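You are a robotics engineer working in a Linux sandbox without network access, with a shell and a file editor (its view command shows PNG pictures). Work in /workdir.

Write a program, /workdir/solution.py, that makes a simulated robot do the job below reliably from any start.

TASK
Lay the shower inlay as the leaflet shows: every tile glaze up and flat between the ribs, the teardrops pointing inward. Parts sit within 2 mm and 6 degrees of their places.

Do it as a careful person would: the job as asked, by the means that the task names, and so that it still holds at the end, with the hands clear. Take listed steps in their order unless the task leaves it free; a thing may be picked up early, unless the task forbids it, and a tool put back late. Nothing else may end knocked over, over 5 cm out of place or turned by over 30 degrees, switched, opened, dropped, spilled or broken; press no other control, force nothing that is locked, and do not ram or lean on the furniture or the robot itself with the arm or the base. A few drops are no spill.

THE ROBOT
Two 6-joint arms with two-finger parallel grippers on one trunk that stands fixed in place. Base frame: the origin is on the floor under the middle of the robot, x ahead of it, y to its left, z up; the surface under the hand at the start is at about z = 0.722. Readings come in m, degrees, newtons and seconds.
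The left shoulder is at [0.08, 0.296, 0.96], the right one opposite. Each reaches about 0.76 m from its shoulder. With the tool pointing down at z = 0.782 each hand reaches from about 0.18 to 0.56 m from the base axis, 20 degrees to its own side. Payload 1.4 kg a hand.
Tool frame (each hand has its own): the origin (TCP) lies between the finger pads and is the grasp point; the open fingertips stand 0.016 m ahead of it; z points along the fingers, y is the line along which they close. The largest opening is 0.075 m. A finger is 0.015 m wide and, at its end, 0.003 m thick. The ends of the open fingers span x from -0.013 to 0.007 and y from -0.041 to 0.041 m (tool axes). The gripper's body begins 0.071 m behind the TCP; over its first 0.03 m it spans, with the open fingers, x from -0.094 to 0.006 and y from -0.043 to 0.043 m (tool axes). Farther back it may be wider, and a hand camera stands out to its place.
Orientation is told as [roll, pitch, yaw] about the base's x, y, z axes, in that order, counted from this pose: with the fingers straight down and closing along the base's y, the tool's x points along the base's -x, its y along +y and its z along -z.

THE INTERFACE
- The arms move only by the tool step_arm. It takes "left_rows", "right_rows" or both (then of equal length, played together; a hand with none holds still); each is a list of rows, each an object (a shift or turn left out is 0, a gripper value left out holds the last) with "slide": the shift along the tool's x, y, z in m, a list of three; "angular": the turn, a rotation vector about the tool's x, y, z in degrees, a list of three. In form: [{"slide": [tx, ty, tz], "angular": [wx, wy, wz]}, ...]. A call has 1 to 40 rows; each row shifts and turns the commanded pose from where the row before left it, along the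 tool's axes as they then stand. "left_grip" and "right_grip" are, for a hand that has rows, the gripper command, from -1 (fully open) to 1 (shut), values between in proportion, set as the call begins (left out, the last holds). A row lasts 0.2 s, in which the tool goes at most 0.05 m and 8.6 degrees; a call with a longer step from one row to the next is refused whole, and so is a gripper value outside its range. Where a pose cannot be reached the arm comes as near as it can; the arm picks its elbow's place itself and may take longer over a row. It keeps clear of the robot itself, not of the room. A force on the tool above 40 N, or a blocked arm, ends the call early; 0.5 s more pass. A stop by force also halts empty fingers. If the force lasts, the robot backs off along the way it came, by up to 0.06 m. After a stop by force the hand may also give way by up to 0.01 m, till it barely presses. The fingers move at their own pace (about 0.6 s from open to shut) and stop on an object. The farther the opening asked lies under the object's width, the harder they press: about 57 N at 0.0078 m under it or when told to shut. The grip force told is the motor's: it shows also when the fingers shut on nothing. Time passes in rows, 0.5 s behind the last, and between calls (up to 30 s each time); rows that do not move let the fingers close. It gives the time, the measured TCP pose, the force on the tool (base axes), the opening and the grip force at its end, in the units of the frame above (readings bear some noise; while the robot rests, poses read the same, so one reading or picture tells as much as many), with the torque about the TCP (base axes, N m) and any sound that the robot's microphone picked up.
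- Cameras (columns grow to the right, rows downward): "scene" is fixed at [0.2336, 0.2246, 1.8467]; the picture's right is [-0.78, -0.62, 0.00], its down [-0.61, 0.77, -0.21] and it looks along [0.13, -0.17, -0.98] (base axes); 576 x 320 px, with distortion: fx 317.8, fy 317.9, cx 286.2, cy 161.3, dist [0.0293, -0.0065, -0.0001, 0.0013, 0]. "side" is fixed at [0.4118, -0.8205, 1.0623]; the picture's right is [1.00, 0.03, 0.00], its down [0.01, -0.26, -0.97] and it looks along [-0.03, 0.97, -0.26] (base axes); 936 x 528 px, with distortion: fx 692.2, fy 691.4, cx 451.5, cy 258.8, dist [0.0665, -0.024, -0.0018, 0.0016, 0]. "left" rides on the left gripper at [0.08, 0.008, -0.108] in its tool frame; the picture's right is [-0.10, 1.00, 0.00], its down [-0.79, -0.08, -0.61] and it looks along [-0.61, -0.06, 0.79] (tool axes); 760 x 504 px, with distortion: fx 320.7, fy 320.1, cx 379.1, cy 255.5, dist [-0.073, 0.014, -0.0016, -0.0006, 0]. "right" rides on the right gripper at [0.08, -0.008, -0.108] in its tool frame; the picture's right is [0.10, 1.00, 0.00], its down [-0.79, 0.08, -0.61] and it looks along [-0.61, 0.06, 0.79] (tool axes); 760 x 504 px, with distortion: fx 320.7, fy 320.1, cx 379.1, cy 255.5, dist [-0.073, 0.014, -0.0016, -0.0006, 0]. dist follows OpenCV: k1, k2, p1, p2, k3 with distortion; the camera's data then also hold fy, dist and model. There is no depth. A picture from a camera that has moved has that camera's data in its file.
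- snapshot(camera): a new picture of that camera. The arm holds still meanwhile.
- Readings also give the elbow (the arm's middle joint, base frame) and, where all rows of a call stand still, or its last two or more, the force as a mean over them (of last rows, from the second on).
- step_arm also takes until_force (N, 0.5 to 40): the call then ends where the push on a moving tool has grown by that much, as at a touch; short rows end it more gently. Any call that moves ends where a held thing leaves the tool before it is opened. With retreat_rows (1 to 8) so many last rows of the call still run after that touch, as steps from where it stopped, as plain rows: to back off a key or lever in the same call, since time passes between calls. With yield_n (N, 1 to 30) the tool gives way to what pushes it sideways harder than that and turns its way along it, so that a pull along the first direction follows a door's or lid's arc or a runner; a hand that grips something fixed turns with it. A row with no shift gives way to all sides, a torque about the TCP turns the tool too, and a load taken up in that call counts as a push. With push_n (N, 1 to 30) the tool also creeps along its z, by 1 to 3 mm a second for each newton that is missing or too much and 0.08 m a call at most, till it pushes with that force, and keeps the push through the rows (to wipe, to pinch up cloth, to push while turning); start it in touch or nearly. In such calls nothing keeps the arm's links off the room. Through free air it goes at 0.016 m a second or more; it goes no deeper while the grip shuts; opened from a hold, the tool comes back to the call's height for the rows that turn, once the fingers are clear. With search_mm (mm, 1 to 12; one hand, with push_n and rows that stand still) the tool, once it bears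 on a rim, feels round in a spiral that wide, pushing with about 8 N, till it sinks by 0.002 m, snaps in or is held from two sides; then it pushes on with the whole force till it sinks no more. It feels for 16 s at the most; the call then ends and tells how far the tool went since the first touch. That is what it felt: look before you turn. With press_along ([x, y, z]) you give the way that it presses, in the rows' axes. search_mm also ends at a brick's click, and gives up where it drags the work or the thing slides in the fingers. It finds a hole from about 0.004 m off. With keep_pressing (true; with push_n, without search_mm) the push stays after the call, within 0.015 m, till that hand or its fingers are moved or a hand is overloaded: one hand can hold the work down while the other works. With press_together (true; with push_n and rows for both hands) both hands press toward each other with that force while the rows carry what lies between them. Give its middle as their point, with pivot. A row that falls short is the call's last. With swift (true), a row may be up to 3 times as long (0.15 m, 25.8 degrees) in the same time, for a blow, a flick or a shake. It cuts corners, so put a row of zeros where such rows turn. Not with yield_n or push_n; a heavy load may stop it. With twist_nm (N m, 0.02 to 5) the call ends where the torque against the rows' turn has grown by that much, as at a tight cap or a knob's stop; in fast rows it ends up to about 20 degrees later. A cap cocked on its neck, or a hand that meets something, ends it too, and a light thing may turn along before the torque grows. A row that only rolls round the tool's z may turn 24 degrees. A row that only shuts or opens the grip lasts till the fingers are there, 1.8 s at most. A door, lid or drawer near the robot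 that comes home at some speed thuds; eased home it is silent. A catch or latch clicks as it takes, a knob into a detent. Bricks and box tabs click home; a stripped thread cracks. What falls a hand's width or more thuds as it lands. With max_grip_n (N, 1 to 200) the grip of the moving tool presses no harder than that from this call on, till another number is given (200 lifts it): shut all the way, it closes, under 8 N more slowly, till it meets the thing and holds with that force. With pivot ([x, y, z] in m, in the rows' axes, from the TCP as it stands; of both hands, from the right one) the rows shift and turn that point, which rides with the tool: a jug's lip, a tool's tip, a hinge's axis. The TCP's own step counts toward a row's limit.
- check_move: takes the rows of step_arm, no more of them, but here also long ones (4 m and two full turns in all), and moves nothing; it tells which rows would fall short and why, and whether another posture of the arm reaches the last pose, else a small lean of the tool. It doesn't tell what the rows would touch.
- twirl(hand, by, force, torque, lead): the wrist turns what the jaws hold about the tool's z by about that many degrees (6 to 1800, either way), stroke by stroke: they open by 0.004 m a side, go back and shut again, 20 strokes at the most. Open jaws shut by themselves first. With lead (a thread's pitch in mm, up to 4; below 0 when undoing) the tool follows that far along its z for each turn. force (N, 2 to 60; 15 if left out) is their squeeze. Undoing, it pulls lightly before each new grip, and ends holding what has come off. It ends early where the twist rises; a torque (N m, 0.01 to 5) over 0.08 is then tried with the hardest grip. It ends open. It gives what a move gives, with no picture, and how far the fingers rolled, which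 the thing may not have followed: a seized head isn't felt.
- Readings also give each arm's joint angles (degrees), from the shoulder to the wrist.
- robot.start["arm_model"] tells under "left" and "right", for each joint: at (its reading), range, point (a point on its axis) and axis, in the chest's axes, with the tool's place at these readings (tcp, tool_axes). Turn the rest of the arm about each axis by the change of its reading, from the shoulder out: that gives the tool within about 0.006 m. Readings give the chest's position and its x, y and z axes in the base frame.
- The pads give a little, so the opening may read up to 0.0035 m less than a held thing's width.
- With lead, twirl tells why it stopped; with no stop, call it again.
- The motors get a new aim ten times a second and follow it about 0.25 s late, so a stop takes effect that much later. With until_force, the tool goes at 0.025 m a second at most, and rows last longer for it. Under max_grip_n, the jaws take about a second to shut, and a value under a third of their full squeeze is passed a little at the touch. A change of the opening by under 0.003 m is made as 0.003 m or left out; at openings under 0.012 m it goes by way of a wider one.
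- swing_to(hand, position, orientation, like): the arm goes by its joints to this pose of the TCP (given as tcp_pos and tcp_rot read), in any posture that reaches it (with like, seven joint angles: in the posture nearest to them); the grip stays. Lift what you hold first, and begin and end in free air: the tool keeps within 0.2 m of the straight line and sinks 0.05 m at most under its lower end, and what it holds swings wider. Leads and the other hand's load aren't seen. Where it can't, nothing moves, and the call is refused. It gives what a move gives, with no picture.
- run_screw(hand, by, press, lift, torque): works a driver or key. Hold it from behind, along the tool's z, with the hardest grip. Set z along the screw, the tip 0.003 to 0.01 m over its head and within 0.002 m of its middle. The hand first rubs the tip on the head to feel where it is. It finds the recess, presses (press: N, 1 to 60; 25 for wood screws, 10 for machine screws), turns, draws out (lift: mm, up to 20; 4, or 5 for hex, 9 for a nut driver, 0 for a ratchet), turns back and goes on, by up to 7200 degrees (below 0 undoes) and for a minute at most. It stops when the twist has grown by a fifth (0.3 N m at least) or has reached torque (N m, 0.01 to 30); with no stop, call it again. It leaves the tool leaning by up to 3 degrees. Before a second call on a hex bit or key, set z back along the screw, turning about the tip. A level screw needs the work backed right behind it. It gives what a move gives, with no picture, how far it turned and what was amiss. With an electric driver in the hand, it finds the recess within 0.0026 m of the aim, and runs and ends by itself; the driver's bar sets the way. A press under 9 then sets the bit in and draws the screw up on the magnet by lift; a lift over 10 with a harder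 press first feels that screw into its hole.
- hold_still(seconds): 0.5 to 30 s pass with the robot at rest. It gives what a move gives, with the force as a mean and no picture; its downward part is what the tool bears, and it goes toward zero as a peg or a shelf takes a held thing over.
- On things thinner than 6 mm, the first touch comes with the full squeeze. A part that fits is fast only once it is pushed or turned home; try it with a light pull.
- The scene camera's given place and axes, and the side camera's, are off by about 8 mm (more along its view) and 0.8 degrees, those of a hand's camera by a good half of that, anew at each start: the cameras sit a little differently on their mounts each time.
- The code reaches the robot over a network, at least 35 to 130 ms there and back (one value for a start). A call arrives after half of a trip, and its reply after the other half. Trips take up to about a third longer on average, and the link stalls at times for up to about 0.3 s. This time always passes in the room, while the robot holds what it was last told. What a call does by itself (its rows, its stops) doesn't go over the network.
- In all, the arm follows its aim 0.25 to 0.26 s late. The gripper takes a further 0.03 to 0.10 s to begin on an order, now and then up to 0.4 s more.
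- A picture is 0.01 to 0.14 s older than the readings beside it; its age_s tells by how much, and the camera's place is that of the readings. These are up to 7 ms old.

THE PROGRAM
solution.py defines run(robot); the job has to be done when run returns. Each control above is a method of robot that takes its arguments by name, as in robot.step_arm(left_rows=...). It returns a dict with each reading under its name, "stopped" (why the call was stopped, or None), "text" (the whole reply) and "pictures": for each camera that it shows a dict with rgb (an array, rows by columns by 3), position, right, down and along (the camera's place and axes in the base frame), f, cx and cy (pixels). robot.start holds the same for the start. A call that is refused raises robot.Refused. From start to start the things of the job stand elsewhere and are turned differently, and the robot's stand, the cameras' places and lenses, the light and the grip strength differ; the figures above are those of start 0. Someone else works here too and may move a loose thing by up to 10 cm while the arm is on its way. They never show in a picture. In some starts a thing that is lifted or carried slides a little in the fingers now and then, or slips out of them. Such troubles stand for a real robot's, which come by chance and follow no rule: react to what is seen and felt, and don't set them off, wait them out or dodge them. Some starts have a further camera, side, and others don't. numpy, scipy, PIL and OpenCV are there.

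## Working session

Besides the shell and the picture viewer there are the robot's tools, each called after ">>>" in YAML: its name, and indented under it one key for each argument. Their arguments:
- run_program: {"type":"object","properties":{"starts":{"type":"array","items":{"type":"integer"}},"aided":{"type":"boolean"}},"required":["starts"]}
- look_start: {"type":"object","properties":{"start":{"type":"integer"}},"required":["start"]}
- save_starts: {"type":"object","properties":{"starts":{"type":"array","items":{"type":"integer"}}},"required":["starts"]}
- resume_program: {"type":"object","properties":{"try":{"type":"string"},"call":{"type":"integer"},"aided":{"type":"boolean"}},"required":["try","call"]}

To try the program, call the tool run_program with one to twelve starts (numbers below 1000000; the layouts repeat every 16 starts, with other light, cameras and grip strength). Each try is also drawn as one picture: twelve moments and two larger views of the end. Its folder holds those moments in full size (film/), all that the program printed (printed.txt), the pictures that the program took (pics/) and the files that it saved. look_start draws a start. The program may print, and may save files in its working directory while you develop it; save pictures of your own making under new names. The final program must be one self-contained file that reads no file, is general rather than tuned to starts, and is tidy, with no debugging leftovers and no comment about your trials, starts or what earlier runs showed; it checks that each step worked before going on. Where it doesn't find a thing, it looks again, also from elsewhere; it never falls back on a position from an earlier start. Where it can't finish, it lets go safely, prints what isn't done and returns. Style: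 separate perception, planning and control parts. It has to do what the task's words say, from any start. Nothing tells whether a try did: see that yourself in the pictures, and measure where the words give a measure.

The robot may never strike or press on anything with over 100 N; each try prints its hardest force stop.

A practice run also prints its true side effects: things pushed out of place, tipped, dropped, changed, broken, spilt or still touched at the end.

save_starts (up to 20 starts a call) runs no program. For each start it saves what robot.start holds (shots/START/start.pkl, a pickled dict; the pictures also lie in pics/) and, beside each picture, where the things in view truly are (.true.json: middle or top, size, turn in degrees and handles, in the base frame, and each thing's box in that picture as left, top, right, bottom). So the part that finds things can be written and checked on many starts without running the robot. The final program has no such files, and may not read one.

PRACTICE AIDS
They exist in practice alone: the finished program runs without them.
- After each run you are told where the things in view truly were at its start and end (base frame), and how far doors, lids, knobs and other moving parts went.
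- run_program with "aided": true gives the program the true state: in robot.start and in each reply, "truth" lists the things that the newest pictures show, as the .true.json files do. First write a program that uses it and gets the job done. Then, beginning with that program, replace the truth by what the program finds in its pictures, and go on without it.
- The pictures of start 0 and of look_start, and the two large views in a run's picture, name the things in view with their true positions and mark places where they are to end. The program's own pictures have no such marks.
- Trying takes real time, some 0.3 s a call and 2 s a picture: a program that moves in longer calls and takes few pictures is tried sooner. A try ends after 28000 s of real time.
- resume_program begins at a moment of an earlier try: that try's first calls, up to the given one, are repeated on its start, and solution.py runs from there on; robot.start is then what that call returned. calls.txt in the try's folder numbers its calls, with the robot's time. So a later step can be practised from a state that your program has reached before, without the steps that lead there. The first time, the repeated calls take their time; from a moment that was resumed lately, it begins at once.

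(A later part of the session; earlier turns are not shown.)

```bash
cd /workdir && ls -la && cat base.py geo.py kin.py && cat solution.py | head -120
```

```text
total 72
drwxr-xr-x  7 agent agent 4096 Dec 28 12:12 .
drwxr-xr-x 22 root  root  4096 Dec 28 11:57 ..
-rw-r--r--  1 agent agent 1758 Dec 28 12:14 base.py
-rw-r--r--  1 agent agent 8379 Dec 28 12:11 fitlib.py
-rw-r--r--  1 agent agent 1327 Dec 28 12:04 geo.py
-rw-r--r--  1 agent agent 1252 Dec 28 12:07 kin.py
drwxr-xr-x  2 agent agent 4096 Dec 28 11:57 pics
drwxr-xr-x 12 agent agent 4096 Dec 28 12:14 runs
drwxr-xr-x 18 agent agent 4096 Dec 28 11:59 shots
-rw-r--r--  1 agent agent 3734 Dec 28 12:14 solution.py
drwxr-xr-x  3 agent agent 4096 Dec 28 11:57 start0
-rw-r--r--  1 agent agent 1087 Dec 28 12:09 t1.py
-rw-r--r--  1 agent agent 5110 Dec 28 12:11 t2.py
-rw-r--r--  1 agent agent  792 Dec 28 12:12 t3.py
drwxr-xr-x  2 agent agent 4096 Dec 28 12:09 tmp
import numpy as np, pickle, time
from scipy.spatial.transform import Rotation as Rot
R0=np.diag([-1.,1,-1])
def rpy2R(r): return Rot.from_euler('xyz',r,degrees=True).as_matrix()@R0
def R2rpy(R): return Rot.from_matrix(R@R0.T).as_euler('xyz',degrees=True)
class Arm:
    def __init__(s,robot,side):
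        s.robot=robot; s.side=side; s.r=robot.start
        s.p,s.R=s.meas()
    def meas(s):
        return np.array(s.r[s.side+'_tcp_pos']),rpy2R(s.r[s.side+'_tcp_rot'])
    def rows(s,p,R,step=0.03,ang=8,n=None):
        d=np.asarray(p)-s.p; w=Rot.from_matrix(s.R.T@R).as_rotvec()
        if n is None: n=int(max(1,np.ceil(np.linalg.norm(d)/step),np.ceil(np.degrees(np.linalg.norm(w))/ang)))
        out=[];Rc=s.R
        for i in range(n):
            out.append({'slide':list(map(float,Rc.T@d/n)),'angular':list(map(float,np.degrees(w)/n))})
            Rc=Rc@Rot.from_rotvec(w/n).as_matrix()
        return out
    def go(s,p,rpy=None,grip=None,R=None,step=0.03,n=None,**kw):
        if R is None: R=s.R if rpy is None else rpy2R(rpy)
        rows=s.rows(p,R,step,n=n)
        a={s.side+'_rows':rows}
        if grip is not None: a[s.side+'_grip']=grip
        s.r=s.robot.step_arm(**a,**kw)
        s.p=np.array(p,float); s.R=R
        if s.r['stopped'] or 'out of reach' in s.r['text']:
            print('SHORT',s.r['stopped'],[l for l in s.r['text'].split('\n') if 'reach' in l]); s.p,s.R=s.meas()
        return s.r
    def rep(s,tag=''):
        p,R=s.meas()
        print(tag,'t',s.r['t'],'cmd',np.round(s.p,4),np.round(R2rpy(s.R),1),'err mm',np.round((p-s.p)*1e3,1),'rot',np.round(Rot.from_matrix(R@s.R.T).as_rotvec(degrees=True),2),'F',s.r[s.side+'_force'],'w',s.r[s.side+'_gripper_width'],'stop',s.r['stopped'],'q',s.r[s.side+'_joint angles'])
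import numpy as np, cv2, pickle
from scipy.spatial.transform import Rotation as Rot
def T_(R=np.eye(3),p=(0,0,0)):
    T=np.eye(4);T[:3,:3]=R;T[:3,3]=p;return T
def inv(T): return T_(T[:3,:3].T,-T[:3,:3].T@T[:3,3])
def ap(T,P): return P@T[:3,:3].T+T[:3,3]
def v2T(v): return T_(Rot.from_rotvec(v[:3]).as_matrix(),v[3:6])
def T2v(T): return np.r_[Rot.from_matrix(T[:3,:3]).as_rotvec(),T[:3,3]]
def camT(p):
    R=np.c_[p['right'],p['down'],p['along']];u,s,vt=np.linalg.svd(R)
    return T_(u@vt,p['position'])
def intr(p): return np.r_[p['f'],p['fy'],p['cx'],p['cy'],p['dist'][:4]]
def proj(k,P):
    x=P[...,0]/P[...,2];y=P[...,1]/P[...,2];r=x*x+y*y
    g=1+k[4]*r+k[5]*r*r
    return np.stack([k[0]*(x*g+2*k[6]*x*y+k[7]*(r+2*x*x))+k[2],k[1]*(y*g+k[6]*(r+2*y*y)+2*k[7]*x*y)+k[3]],-1)
def rays(k,uv):
    K=np.array([[k[0],0,k[2]],[0,k[1],k[3]],[0,0,1]])
    q=cv2.undistortPointsIter(np.asarray(uv,float).reshape(-1,1,2),K,k[4:8],None,None,(3,30,1e-9)).reshape(-1,2)
    return np.c_[q,np.ones(len(q))]
def rect(im,k,Tcw,x0,x1,y0,y1,z,s):
    X,Y=np.meshgrid(np.arange(x0,x1,s),np.arange(y0,y1,s),indexing='ij')
    P=ap(Tcw,np.stack([X,Y,np.full_like(X,z)],-1))
    uv=proj(k,P).astype(np.float32); uv[(P[...,2]<0.01)|(np.hypot(P[...,0],P[...,1])>1.8*P[...,2])]=-1
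    return cv2.remap(im,uv[...,0],uv[...,1],cv2.INTER_CUBIC)
from geo import *
R0=np.diag([-1.,1,-1])
def rpy2R(r): return Rot.from_euler('xyz',r,degrees=True).as_matrix()@R0
def tool(yaw,lean): return rpy2R([0,-lean,yaw])
class Kin:
    def __init__(s,start,side):
        m=start['arm_model'][side]; P=np.array(m['point']); A=np.array(m['tool_axes'])
        s.base=P[0]*[1,1,0]+np.array(start['chest position']); s.off=np.hypot(*(P[1]-P[0])[:2])
        s.l1=np.linalg.norm(P[3]-P[1]); s.l2=np.linalg.norm(P[4]-P[3])
        z=A[2]; W=P[6]+z*((P[5]-P[6])@z)
        s.l3=np.linalg.norm(W-P[4]); s.W=A@(W-m['tcp'])
    def ik(s,p,R):
        W=p+R@s.W-s.base; h=np.arctan2(W[1],W[0])
        Rh=Rot.from_rotvec([0,0,-h]).as_matrix()@R
        z=Rh[:,2]; side=np.arcsin(z[1]); pitch=np.arctan2(z[0],z[2])%(2*np.pi)
        r=np.hypot(W[0],W[1])-s.off-s.l3*np.sin(pitch); zz=W[2]-s.l3*np.cos(pitch)
        d=np.hypot(r,zz); slack=s.l1+s.l2-d; d=min(d,s.l1+s.l2)
        el=np.arccos(np.clip((d*d-s.l1**2-s.l2**2)/(2*s.l1*s.l2),-1,1))
        q2=np.arctan2(r,zz)-np.arctan2(s.l2*np.sin(el),s.l1+s.l2*np.cos(el))
        q4=el+np.radians(13.76); q5=pitch-q2-q4
        x0=np.array([np.cos(pitch),0,-np.sin(pitch)])
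        q7=np.arctan2(Rh[:,1]@x0,Rh[:,0]@x0)
        return np.degrees([h,q2,q4,q5,side,q7]),slack
import numpy as np, pickle, time
from scipy.spatial.transform import Rotation as Rot
R0=np.diag([-1.,1,-1])
def rpy2R(r): return Rot.from_euler('xyz',r,degrees=True).as_matrix()@R0
def R2rpy(R): return Rot.from_matrix(R@R0.T).as_euler('xyz',degrees=True)
class Arm:
    def __init__(s,robot,side):
        s.robot=robot; s.side=side; s.r=robot.start
        s.p,s.R=s.meas()
    def meas(s):
        return np.array(s.r[s.side+'_tcp_pos']),rpy2R(s.r[s.side+'_tcp_rot'])
    def rows(s,p,R,step=0.03,ang=8,n=None):
        d=np.asarray(p)-s.p; w=Rot.from_matrix(s.R.T@R).as_rotvec()
        if n is None: n=int(max(1,np.ceil(np.linalg.norm(d)/step),np.ceil(np.degrees(np.linalg.norm(w))/ang)))
        out=[];Rc=s.R
        for i in range(n):
            out.append({'slide':list(map(float,Rc.T@d/n)),'angular':list(map(float,np.degrees(w)/n))})
            Rc=Rc@Rot.from_rotvec(w/n).as_matrix()
        return out
    def go(s,p,rpy=None,grip=None,R=None,step=0.03,n=None,**kw):
        if R is None: R=s.R if rpy is None else rpy2R(rpy)
        rows=s.rows(p,R,step,n=n)
        a={s.side+'_rows':rows}
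        if grip is not None: a[s.side+'_grip']=grip
        s.r=s.robot.step_arm(**a,**kw)
        s.p=np.array(p,float); s.R=R
        if s.r['stopped'] or 'out of reach' in s.r['text']:
            print('SHORT',s.r['stopped'],[l for l in s.r['text'].split('\n') if 'reach' in l]); s.p,s.R=s.meas()
        return s.r
    def rep(s,tag=''):
        p,R=s.meas()
        print(tag,'t',s.r['t'],'cmd',np.round(s.p,4),np.round(R2rpy(s.R),1),'err mm',np.round((p-s.p)*1e3,1),'rot',np.round(Rot.from_matrix(R@s.R.T).as_rotvec(degrees=True),2),'F',s.r[s.side+'_force'],'w',s.r[s.side+'_gripper_width'],'stop',s.r['stopped'],'q',s.r[s.side+'_joint angles'])
def run(robot):
    log=[]
    A={'left':Arm(robot,'left'),'right':Arm(robot,'right')}
    def snap(a,tag,pic=True):
        p=robot.snapshot(camera=a.side)['pictures'][a.side] if pic else None
        log.append((tag,a.side,p,{k:v for k,v in a.r.items() if k not in('pictures','truth')},a.p.copy(),a.R.copy())); a.rep(tag)
    w=np.array([t['centre'] for t in robot.start['truth'] if t['name'].startswith('white')])
    c=w.mean(0); c[0]-=0.02
    print(c)
    for side,sg in (('left',1),('right',-1)):
        a=A[side]; a.go([0.33,sg*0.42,0.95],[0,0,0]); snap(a,'park')
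    for side,sg in (('left',1),('right',-1)):
        a=A[side]
        def at(x,y,z,yaw,lean):
            R=rpy2R([0,-lean,yaw]); p=np.array([x,y,z])
            for k in range(40):
                W=p+R@[-0.044,0,-0.24]-[0.06,sg*0.3,0.96]
                if np.hypot(np.hypot(W[0],W[1])-0.02,W[2])<0.495: break
                p[:2]-=0.01*W[:2]/np.hypot(W[0],W[1])
            a.go(p,R=R)
        x,y=c[:2]; y+=sg*0.04
        at(x,y,0.90,-sg*20,0); snap(a,'view')
        for dx,dy,z,yaw,lean in ((0,0,.84,-20,0),(0,0,.79,0,0),(0,0,.79,-45,0),(0,0,.79,-90,0),(0,0,.80,-120,0),(0,0,.79,45,0),(0,0,.80,80,-15),(.05,0,.79,0,20),(.05,-.05,.81,-45,30),(-.05,.08,.80,-45,0),(-.1,.15,.85,-45,10),(0.05,.2,.83,-90,0),(0.0,0.0,.79,-20,10)):
            at(x+dx,y+sg*dy,z,sg*yaw,lean); snap(a,'view')
        for ax in range(3):
            for s in (1,-1):
                for k in range(6):
                    d=np.zeros(3); d[ax]=s*0.0007
                    a.go(a.p+d); snap(a,f'step{ax}',side=='left' )
        for s in (1,-1):
            for k in range(5):
                a.go(a.p,R=Rot.from_euler('z',s*0.3,degrees=True).as_matrix()@a.R); snap(a,'stepyaw',side=='left')
        a.go([0.45,sg*0.45,0.83],[0,-10,sg*30]); 
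        for g in (-1,-0.45,0,0.45,0.8,1,-1):
            a.go(a.p,grip=g,n=4); snap(a,'grip')
        a.go([0.33,sg*0.42,0.95],[0,0,0])
    pickle.dump(log,open('log.pkl','wb'))
```

```bash
cd /workdir && cat fitlib.py && cat t2.py && ls runs runs/006_start1 | head -60
```

```text
from geo import *
from scipy.spatial import ConvexHull
COL={'wood':(165,140,100),'board':(150,150,145),'rib':(165,80,40),'brass':(140,110,30),'biscuit':(135,115,95),'white':(205,203,190),'red':(170,62,48),'blue':(42,72,125),'green':(60,110,80),'black':(35,35,35),'yellow':(205,160,45),'finger':(55,55,55)}
MAT=list(COL)
def feat(rgb):
    lab=cv2.cvtColor(np.asarray(rgb,np.float32)/255,cv2.COLOR_RGB2Lab); lab[...,0]*=0.7; return lab
LAB=feat(np.array([list(COL.values())]))[0]
class Solid:
    def __init__(s,V,mat,track=True,topo=None):
        s.V=np.asarray(V,float); s.mat=MAT.index(mat); s.track=track
        h=ConvexHull(s.V); eq=h.equations
        same=np.abs(eq[:,None]-eq[None]).max(-1)<1e-6; first=same.argmax(1); u,face=np.unique(first,return_inverse=True)
        s.planes=eq[u]; E={}
        for i,tri in enumerate(h.simplices):
            for k in range(3):
                j=h.neighbors[i,k]
                if face[i]<face[j]: E[tuple(sorted(np.delete(tri,k)))]=(face[i],face[j])
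        s.edges=np.array([a+b for a,b in E.items()])
def prism(poly,z0,z1,top=None):
    poly=np.asarray(poly,float); top=poly if top is None else top
    return np.r_[np.c_[poly,np.full(len(poly),z0)],np.c_[top,np.full(len(poly),z1)]]
def box(x0,x1,y0,y1): return np.array([[x0,y0],[x1,y0],[x1,y1],[x0,y1]])
def ngon(n,a):
    t=(np.arange(n)+.5)*2*np.pi/n; return np.c_[np.cos(t),np.sin(t)]*a/2/np.cos(np.pi/n)
def rib(a,b,g):
    a=np.array(a);b=np.array(b);d=(b-a)/np.linalg.norm(b-a);n=np.array([-d[1],d[0]])
    return [[*(e+n*o),z] for e in(a,b) for o,z in((-g['rw']/2,0),(g['rw']/2,0),(-g['rw']/2,g['rh']),(g['rw']/2,g['rh']),(0,g['rr']))]
def tile(kind,g,at=(0,0,0)):
    def out(i):
        if kind=='green': return box(-g['sw']/2+i,g['sw']/2-i,-g['sl']/2+i,g['sl']/2-i)
        return ngon(4,g['dot']-2*i) if kind in('black','yellow') else ngon(8,g['oct']-2*i)
    h=g['sh'] if kind=='green' else g['oh']
    return [Solid(prism(out(0),0,h-g['ct'])+at,'biscuit',False),Solid(prism(out(g['ci']),h-g['ct'],h)+at,kind)]
def tray(g):
    p=g['p'];S=[];seen=set();o=ngon(8,p)
    for i in(-1,0,1):
        for j in(-1.5,-.5,.5,1.5):
            for k in range(8):
                a=o[k]+[i*p,j*p];b=o[(k+1)%8]+[i*p,j*p];m=(a+b)/2/p;key=tuple(np.round(m,2)+0.)
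                if key in seen or abs(m[0])>1.49 or abs(m[1])>1.99: continue
                seen.add(key);S.append(Solid(rib(a,b,g),'rib'))
    for sg in(-1,1):
        S.append(Solid(rib((sg*g['lr'],-2*p),(sg*g['lr'],2*p),g),'rib'))
        S.append(Solid(prism(box(sg*g['fu'],sg*(g['fu']+g['fw']),-g['fv']-g['fw'],g['fv']+g['fw']),0,g['fh']),'brass'))
        S.append(Solid(prism(box(-g['fu'],g['fu'],sg*g['fv'],sg*(g['fv']+g['fw'])),0,g['fh']),'brass'))
    S.append(Solid(prism(box(-g['bu'],g['bu'],-g['bv'],g['bv']),-g['bh'],0),'board'))
    e=g['te'];r=g['tr']
    tris=[[(0,-(r-e)),(0,r-e),(r-e,0)]]
    T=[]
    for su in(-1,1):
        for j in(-1,0,1): T.append([(su*(1.5*p-e),j*p-(r-e)),(su*(1.5*p-e),j*p+r-e),(su*(1.5*p-r),j*p)])
        for i in(-.5,.5): T.append([(i*p-(r-e),su*(2*p-e)),(i*p+r-e,su*(2*p-e)),(i*p,su*(2*p-r))])
        for sv in(-1,1): T.append([(su*(1.5*p-e),sv*(2*p-e)),(su*(1.5*p-e),sv*(2*p-r+e)),(su*(1.5*p-r+e),sv*(2*p-e))])
    for t in T:
        S.append(Solid(prism(t,0,g['th']-g['tc']),'biscuit',False)); S.append(Solid(prism(t,g['th']-g['tc'],g['th']),'black',g.get('tt',False)))
    return S
G=dict(p=.057,rw=.0018,rh=.002,rr=.004,lr=.0855,fu=.1,fv=.114,fw=.003,fh=.011,bu=.104,bv=.118,bh=.01,te=.0015,tr=.0145,th=.01,ct=.0018,ci=.0004,oct=.054,dot=.0206,sw=.014,sl=.227,sh=.014,oh=.01,tc=.0012)
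class View:
    def __init__(s,p):
        s.k=intr(p); s.rgb=p['rgb']; s.T=camT(p); s.lab=cv2.GaussianBlur(feat(s.rgb),(0,0),0.6); s.h,s.w=s.rgb.shape[:2]
        s.block=np.zeros((s.h,s.w),np.uint8)
def cast(items,D):
    """items: (solid,T cam<-body); D: (N,2) pinhole coords"""
    depth=np.full(len(D),np.inf); who=np.full(len(D),-1); D3=np.c_[D,np.ones(len(D))]
    for i,(s,T) in enumerate(items):
        V=ap(T,s.V)
        if V[:,2].max()<0.01: continue
        if V[:,2].min()>0.005:
            q=V[:,:2]/V[:,2:];lo=q.min(0);hi=q.max(0)
            idx=np.flatnonzero((D[:,0]>=lo[0])&(D[:,0]<=hi[0])&(D[:,1]>=lo[1])&(D[:,1]<=hi[1]))
        else: idx=np.arange(len(D))
        if not len(idx): continue
        N=s.planes[:,:3]@T[:3,:3].T; c=s.planes[:,3]-N@T[:3,3]
        den=D3[idx]@N.T; t=-c/np.where(np.abs(den)<1e-12,1e-12,den)
        tin=np.where(den<0,t,0).max(1); tout=np.where(den>=0,t,np.inf).min(1)
        ok=(tin<tout)&(tin<depth[idx]); depth[idx[ok]]=tin[ok]; who[idx[ok]]=i
    return depth,who
def samples(v,items,use=None,spacing=3.):
    f=v.k[0];rec=[]
    for i,(s,T) in enumerate(items):
        if not s.track or (use is not None and i not in use): continue
        eye=inv(T)[:3,3]; front=s.planes[:,:3]@eye+s.planes[:,3]>0
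        V=ap(T,s.V)
        if V[:,2].max()<0.02: continue
        q=V[:,:2]/np.maximum(V[:,2:],0.02); cen=q.mean(0)
        for a,b,f1,f2 in s.edges[front[s.edges[:,2]]!=front[s.edges[:,3]]]:
            d=q[b]-q[a];L=np.hypot(*d)*f
            if L<6: continue
            n=np.array([d[1],-d[0]])*f/L
            if n@(q[a]-cen)<0:n=-n
            m=int(min(L/spacing,150));t=np.linspace(2/L,1-2/L,max(m,2))
            rec.append(np.c_[np.tile([i,a,b,*n],(len(t),1)),t,V[a]+t[:,None]*(V[b]-V[a])])
    if not rec: return None
    R=np.concatenate(rec);P=R[:,6:9];R=R[(P[:,2]>0.02)&(np.hypot(P[:,0],P[:,1])<1.7*P[:,2])]
    uv=proj(v.k,R[:,6:9]);ok=(uv[:,0]>4)&(uv[:,0]<v.w-5)&(uv[:,1]>4)&(uv[:,1]<v.h-5);R=R[ok];uv=uv[ok]
    R=R[v.block[uv[:,1].astype(int),uv[:,0].astype(int)]==0]
    q=R[:,6:8]/R[:,8:9];n=R[:,3:5]/f
    _,who=cast(items,np.concatenate([q+n*o for o in(-1.8,-.3,.5,2.)]));who=who.reshape(4,-1)
    mats=np.array([s.mat for s,_ in items]+[0]);m=mats[who]
    ok=(who[1]==R[:,0])&(m[0]==m[1])&(m[2]==m[3])&(m[1]!=m[2])
    R=R[ok];m=m[:,ok]
    I=R[:,:3].astype(int)
    return dict(i=I[:,0],a=I[:,1],b=I[:,2],t=R[:,5],n=R[:,3:5],P=R[:,6:9],mi=m[1],mo=m[2])
def measure(v,S,P,reach):
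    uv=proj(v.k,P); tan=np.c_[-S['n'][:,1],S['n'][:,0],np.zeros(len(P))]*1e-4
    d=proj(v.k,P+tan)-uv;d/=np.linalg.norm(d,axis=1)[:,None];n=np.c_[d[:,1],-d[:,0]]
    t=np.arange(-reach-1.5,reach+1.51,.5)
    X=(uv[:,None]+t[None,:,None]*n[:,None]).astype(np.float32)
    prof=sum(cv2.remap(v.lab,(X+(o*d[:,None]).astype(np.float32)),None,cv2.INTER_CUBIC,borderMode=cv2.BORDER_REPLICATE) for o in(-1,0,1))/3
    u=LAB[S['mi']]-LAB[S['mo']];c=np.linalg.norm(u,axis=1);u/=c[:,None]
    y=np.einsum('ntc,nc->nt',prof,u);g=y[:,:-4]-y[:,4:];tt=t[2:-2]
    peak=(g[:,1:-1]>=g[:,:-2])&(g[:,1:-1]>=g[:,2:])
    sc=np.where(peak,g[:,1:-1]*np.exp(-.5*(tt[1:-1]/reach)**2),0);j=sc.argmax(1)+1;r=np.arange(len(j))
    a,b,cc=g[r,j-1],g[r,j],g[r,j+1];off=tt[j]+.25*(a-cc)/np.minimum(a-2*b+cc,-1e-6)
    w=np.clip((b/c-.08)/.25,0,1)*(sc.max(1)>0)
    return uv+np.clip(off,-reach-1,reach+1)[:,None]*n,n,w
def fit(v,solids,T,others=(),reaches=(8,4,2.5,2),prior=None):
    for reach in reaches:
        S=samples(v,[(s,T) for s in solids]+list(others),use=range(len(solids)))
        if S is None or len(S['i'])<8: return T,None
        B=ap(inv(T),S['P']);q,n,w=measure(v,S,S['P'],reach)
        for it in range(5):
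            P=ap(T,B);c=T[:3,3];uv=proj(v.k,P);e=((q-uv)*n).sum(1)
            Jp=np.stack([((proj(v.k,P+np.eye(3)[a]*1e-6)-uv)*n).sum(1)*1e6 for a in range(3)],1)
            J=np.c_[np.cross(P-c,Jp),Jp];W=w/(1+(e/max(.35,reach*.3*.7**it))**2)
            H=J.T@(J*W[:,None]);gv=J.T@(W*e)
            if prior is not None:
                H=H+np.diag(prior[1]); gv=gv+prior[1]*np.r_[Rot.from_matrix(prior[0][:3,:3]@T[:3,:3].T).as_rotvec(),prior[0][:3,3]-c]
            x=np.linalg.solve(H+np.eye(6)*1e-3,gv)
            T=T_(Rot.from_rotvec(x[:3]).as_matrix()@T[:3,:3],c+x[3:])
    S.update(q=q,nn=n,w=w,e=e,B=B,score=float(np.mean(w*(np.abs(e)<1))))
    return T,S
def draw(v,Ss,sc=2):
    im=cv2.resize(v.rgb[...,::-1].copy(),None,fx=sc,fy=sc,interpolation=cv2.INTER_CUBIC)
    for T,S in Ss:
        if S is None: continue
        uv=proj(v.k,ap(T,S['B']))
        for p,e,w in zip(uv,S['e'],S['w']):
            x,y=((p+.5)*sc-.5).round().astype(int)
            cv2.circle(im,(int(x),int(y)),1,(255,0,255) if w<.3 else (0,255,0) if abs(e)<.7 else (255,255,0) if e>0 else (0,0,255),-1)
    return im
from fitlib import *
import json,time,sys
from scipy.optimize import least_squares
from scipy.sparse import lil_matrix
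log=pickle.load(open('runs/004_start0/log.pkl','rb'));log5=pickle.load(open('runs/005_start0/log.pkl','rb'))
def blk(v):
    g=cv2.GaussianBlur(v.rgb.max(2),(0,0),1)<75
    g[:205]=0
    g=cv2.morphologyEx(g.astype(np.uint8),cv2.MORPH_OPEN,np.ones((5,5)))
    n,l=cv2.connectedComponents(g);m=(l==l[480,380]).astype(np.uint8); v.block=cv2.dilate(m,np.ones((11,11)))
VT=pickle.load(open('tmp/v4.pkl','rb'))
g=dict(G);g.update(rw=.00176,rh=.0026,rr=.0041,fu=.1023,fv=.115,fw=.0023,fh=.0094,bu=.1048,bv=.1178,bh=.012,te=.0018,tr=.0146,th=.0095,ct=.001,ci=.0005,dot=.0213,tt=True)
for v,T in VT: blk(v)
Ts=[T for v,T in VT];Vs=[v for v,T in VT]
Tt=T_(Rot.from_euler('z',1.1,degrees=True).as_matrix(),[0.398,0.140,0.732])
for i in (0,1,2,13):
    v=View(log5[i][1]['pictures']['left']);blk(v)
    W=VT[2][0].T@VT[2][1]
    r=[fit(v,tray(g),inv(v.T)@T_(p=(dx,dy,0))@W,reaches=(14,10,8,6,4,2.5,2)) for dx,dy in ((0,0),(-.006,0),(.006,0),(0,.006),(0,-.006))]
    T,s=max(r,key=lambda a:a[1]['score']);print(i,s['score']);Vs.append(v);Ts.append(T)
truth=json.load(open('shots/0/pics/000_scene.true.json'))['things']
kinds=[{'tea':'blue','whi':'white','red':'red','bla':'black','yel':'yellow'}[t['name'][:3]] for t in truth]
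poses=[]
for t in truth:
    p=ap(inv(Tt),np.array(t['centre']));poses.append([p[0],p[1],np.radians(t['yaw']-1.1)])
kinds+=['green','green'];poses+=[[0,0,0],[0,0,0]]
def tT(q,g): return T_(Rot.from_euler('z',q[2]).as_matrix(),[q[0],q[1],-g['bh']])
def scene(g,poses):
    S=[(s,np.eye(4)) for s in tray(g)];own=[-1]*len(S)
    for j,(k,q) in enumerate(zip(kinds,poses)): S+=[(s,tT(q,g)) for s in tile(k,g)];own+=[j,j]
    return S,np.array(own)
# strips from clicks
def hit(vi,uv,z):
    d=rays(Vs[vi].k,[uv])[0];Ti=inv(Ts[vi]);d=Ti[:3,:3]@d;return Ti[:3,3]+d*(z-Ti[2,3])/d[2]
a,b=hit(8,(616,245),.002),hit(8,(610,403),.002);print('strip',a,b,np.linalg.norm(a-b));d=b-a;poses[16]=[*((a+b)/2)[:2],np.arctan2(-d[0],d[1])]
a,b=hit(9,(683,243),.002),hit(0,(697,313),.002);print('strip',a,b,np.linalg.norm(a-b));d=b-a;poses[17]=[*((a+b)/2)[:2],np.arctan2(-d[0],d[1])]
poses=np.array(poses)
Vs=[Vs[i] for i in range(len(Vs))]
keys=['rw','rh','rr','lr','fu','fv','fw','fh','bu','bv','bh','te','tr','th','ct','ci','dot','sw','sl','sh','oh','tc']
k0=Vs[0].k.copy();dk=np.zeros(8)
for rnd,reach in enumerate((6,5,4,4,3,3,2.5,2,2,2,2,2)):
    S,own=scene(g,poses);M=[]
    for v,T in zip(Vs,Ts):
        s=samples(v,[(a,T@b) for a,b in S]);s['q'],s['nn'],s['w']=measure(v,s,s['P'],reach);M.append(s)
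    start=np.cumsum([0]+[len(a.V) for a,b in S])
    def verts(g,poses): return np.concatenate([ap(b,a.V) for a,b in scene(g,poses)[0]])
    def res(V,Ts,k,only=None):
        o=[]
        for j,(s,T) in enumerate(zip(M,Ts)):
            A=V[start[s['i']]+s['a']];B=V[start[s['i']]+s['b']];s['B']=A+s['t'][:,None]*(B-A)
            o.append(((s['q']-proj(k,ap(T,s['B'])))*s['nn']).sum(1))
        return np.concatenate(o)
    V=verts(g,poses);k=k0+dk;r0=res(V,Ts,k);J=[];h=1e-6
    for key in keys: J.append((res(verts({**g,key:g[key]+h},poses),Ts,k)-r0)/h)
    ow=np.concatenate([own[s['i']] for s in M]);vi=np.concatenate([np.full(len(s['i']),j) for j,s in enumerate(M)])
    for a in range(3):
        d=(res(verts(g,poses+np.eye(3)[a]*h),Ts,k)-r0)/h
        J+=[d*(ow==j) for j in range(len(poses))]
    for a in range(6):
        d=(res(V,[T@v2T(np.eye(6)[a]*h) for T in Ts],k)-r0)/h
        J+=[d*(vi==j) for j in range(len(Ts))]
    freek=len(sys.argv)>1 and rnd>2
    for a in range(8): J.append((res(V,Ts,k+np.eye(8)[a]*1e-4)-r0)/1e-4*freek)
    J=np.array(J).T;w=np.concatenate([s['w'] for s in M]);x=np.zeros(J.shape[1])
    reg=np.r_[np.full(len(keys),1e5),np.full(J.shape[1]-len(keys),1e-2)]
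    for it in range(6):
        e=r0+J@x;W=w/(1+(e/max(.3,reach*.6*.7**it))**2);x=-np.linalg.solve(J.T@(J*W[:,None])+np.diag(reg),J.T@(W*r0))
    for j,key in enumerate(keys): g[key]+=x[j]
    g['rh']=max(g['rh'],2e-4);g['rr']=max(g['rr'],g['rh']+1e-4)
    n=len(keys);poses=poses+x[n:n+3*len(poses)].reshape(3,-1).T;n+=3*len(poses)
    Ts=[T@v2T(d) for T,d in zip(Ts,x[n:n+6*len(Ts)].reshape(6,-1).T)];dk+=x[-8:]
    for v in Vs: v.k=k0+dk
    print(rnd,np.median(np.abs(e)).round(3),{k:round(float(g[k])*1e3,2) for k in keys})
print(dk.round(4))
e=res(verts(g,poses),Ts,k0+dk);mi=np.concatenate([s['mi'] for s in M]);mo=np.concatenate([s['mo'] for s in M])
for a,b in sorted(set(zip(mi,mo))):
    m=(mi==a)&(mo==b)
    if m.sum()>40: print(MAT[a],MAT[b],m.sum(),'w',w[m].mean().round(2),'med',np.median(e[m]).round(2),'mad',np.median(np.abs(e[m]-np.median(e[m]))).round(2))
for j,s in enumerate(M): s['e']=e[vi==j]
for j in range(len(M)): cv2.imwrite(f'tmp/f{j}.png',draw(Vs[j],[(Ts[j],M[j])]))
pickle.dump((g,poses,kinds,Vs,Ts),open('tmp/ba.pkl','wb'))
A=poses[:16,:2];B=np.array([t['centre'][:2] for t in truth]);m=cv2.estimateAffinePartial2D(A[:12]*1e3,B[:12]*1e3,ransacReprojThreshold=10)[0];print(m,np.hypot(*m[0,:2]));print((A*1e3@m[:,:2].T+m[:,2]-B*1e3).round(1).tolist())
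runs:
002_start1
003_start0
004_start0
005_start0
006_start1
006_start12
006_start2
006_start29
006_start3
006_start5

runs/006_start1:
calls.txt
film
film.png
log.pkl
pics
printed.txt
solution.py
```

View /workdir/runs/006_start1/film.png

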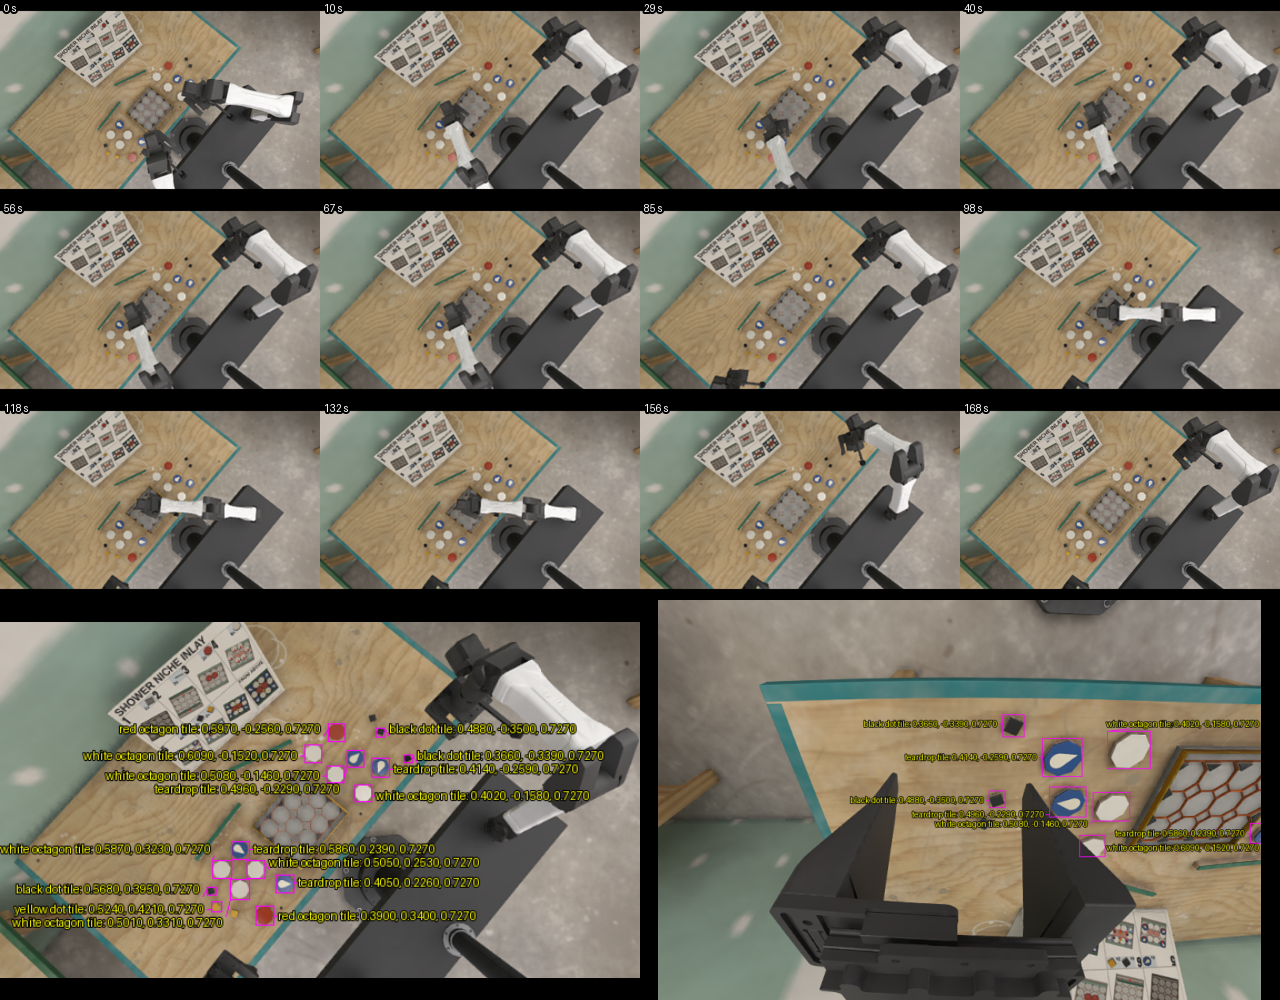

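```bash
cd /workdir && cat > t4.py <<'E'
import pickle,cv2,numpy as np,sys
L=pickle.load(open(f'runs/006_start{sys.argv[1]}/log.pkl','rb'))
ims=[e[2]['rgb'] for e in L if e[0] in('view','park') and e[1]==sys.argv[2]]
ims=ims[:15]+[ims[0]*0]
g=np.vstack([np.hstack([cv2.resize(i,None,fx=.6,fy=.6,interpolation=cv2.INTER_AREA) for i in ims[r*4:r*4+4]]) for r in range(4)])
cv2.imwrite('tmp/a.png',g[...,::-1])
E
python t4.py 1 left
```

```text
(no output)
```

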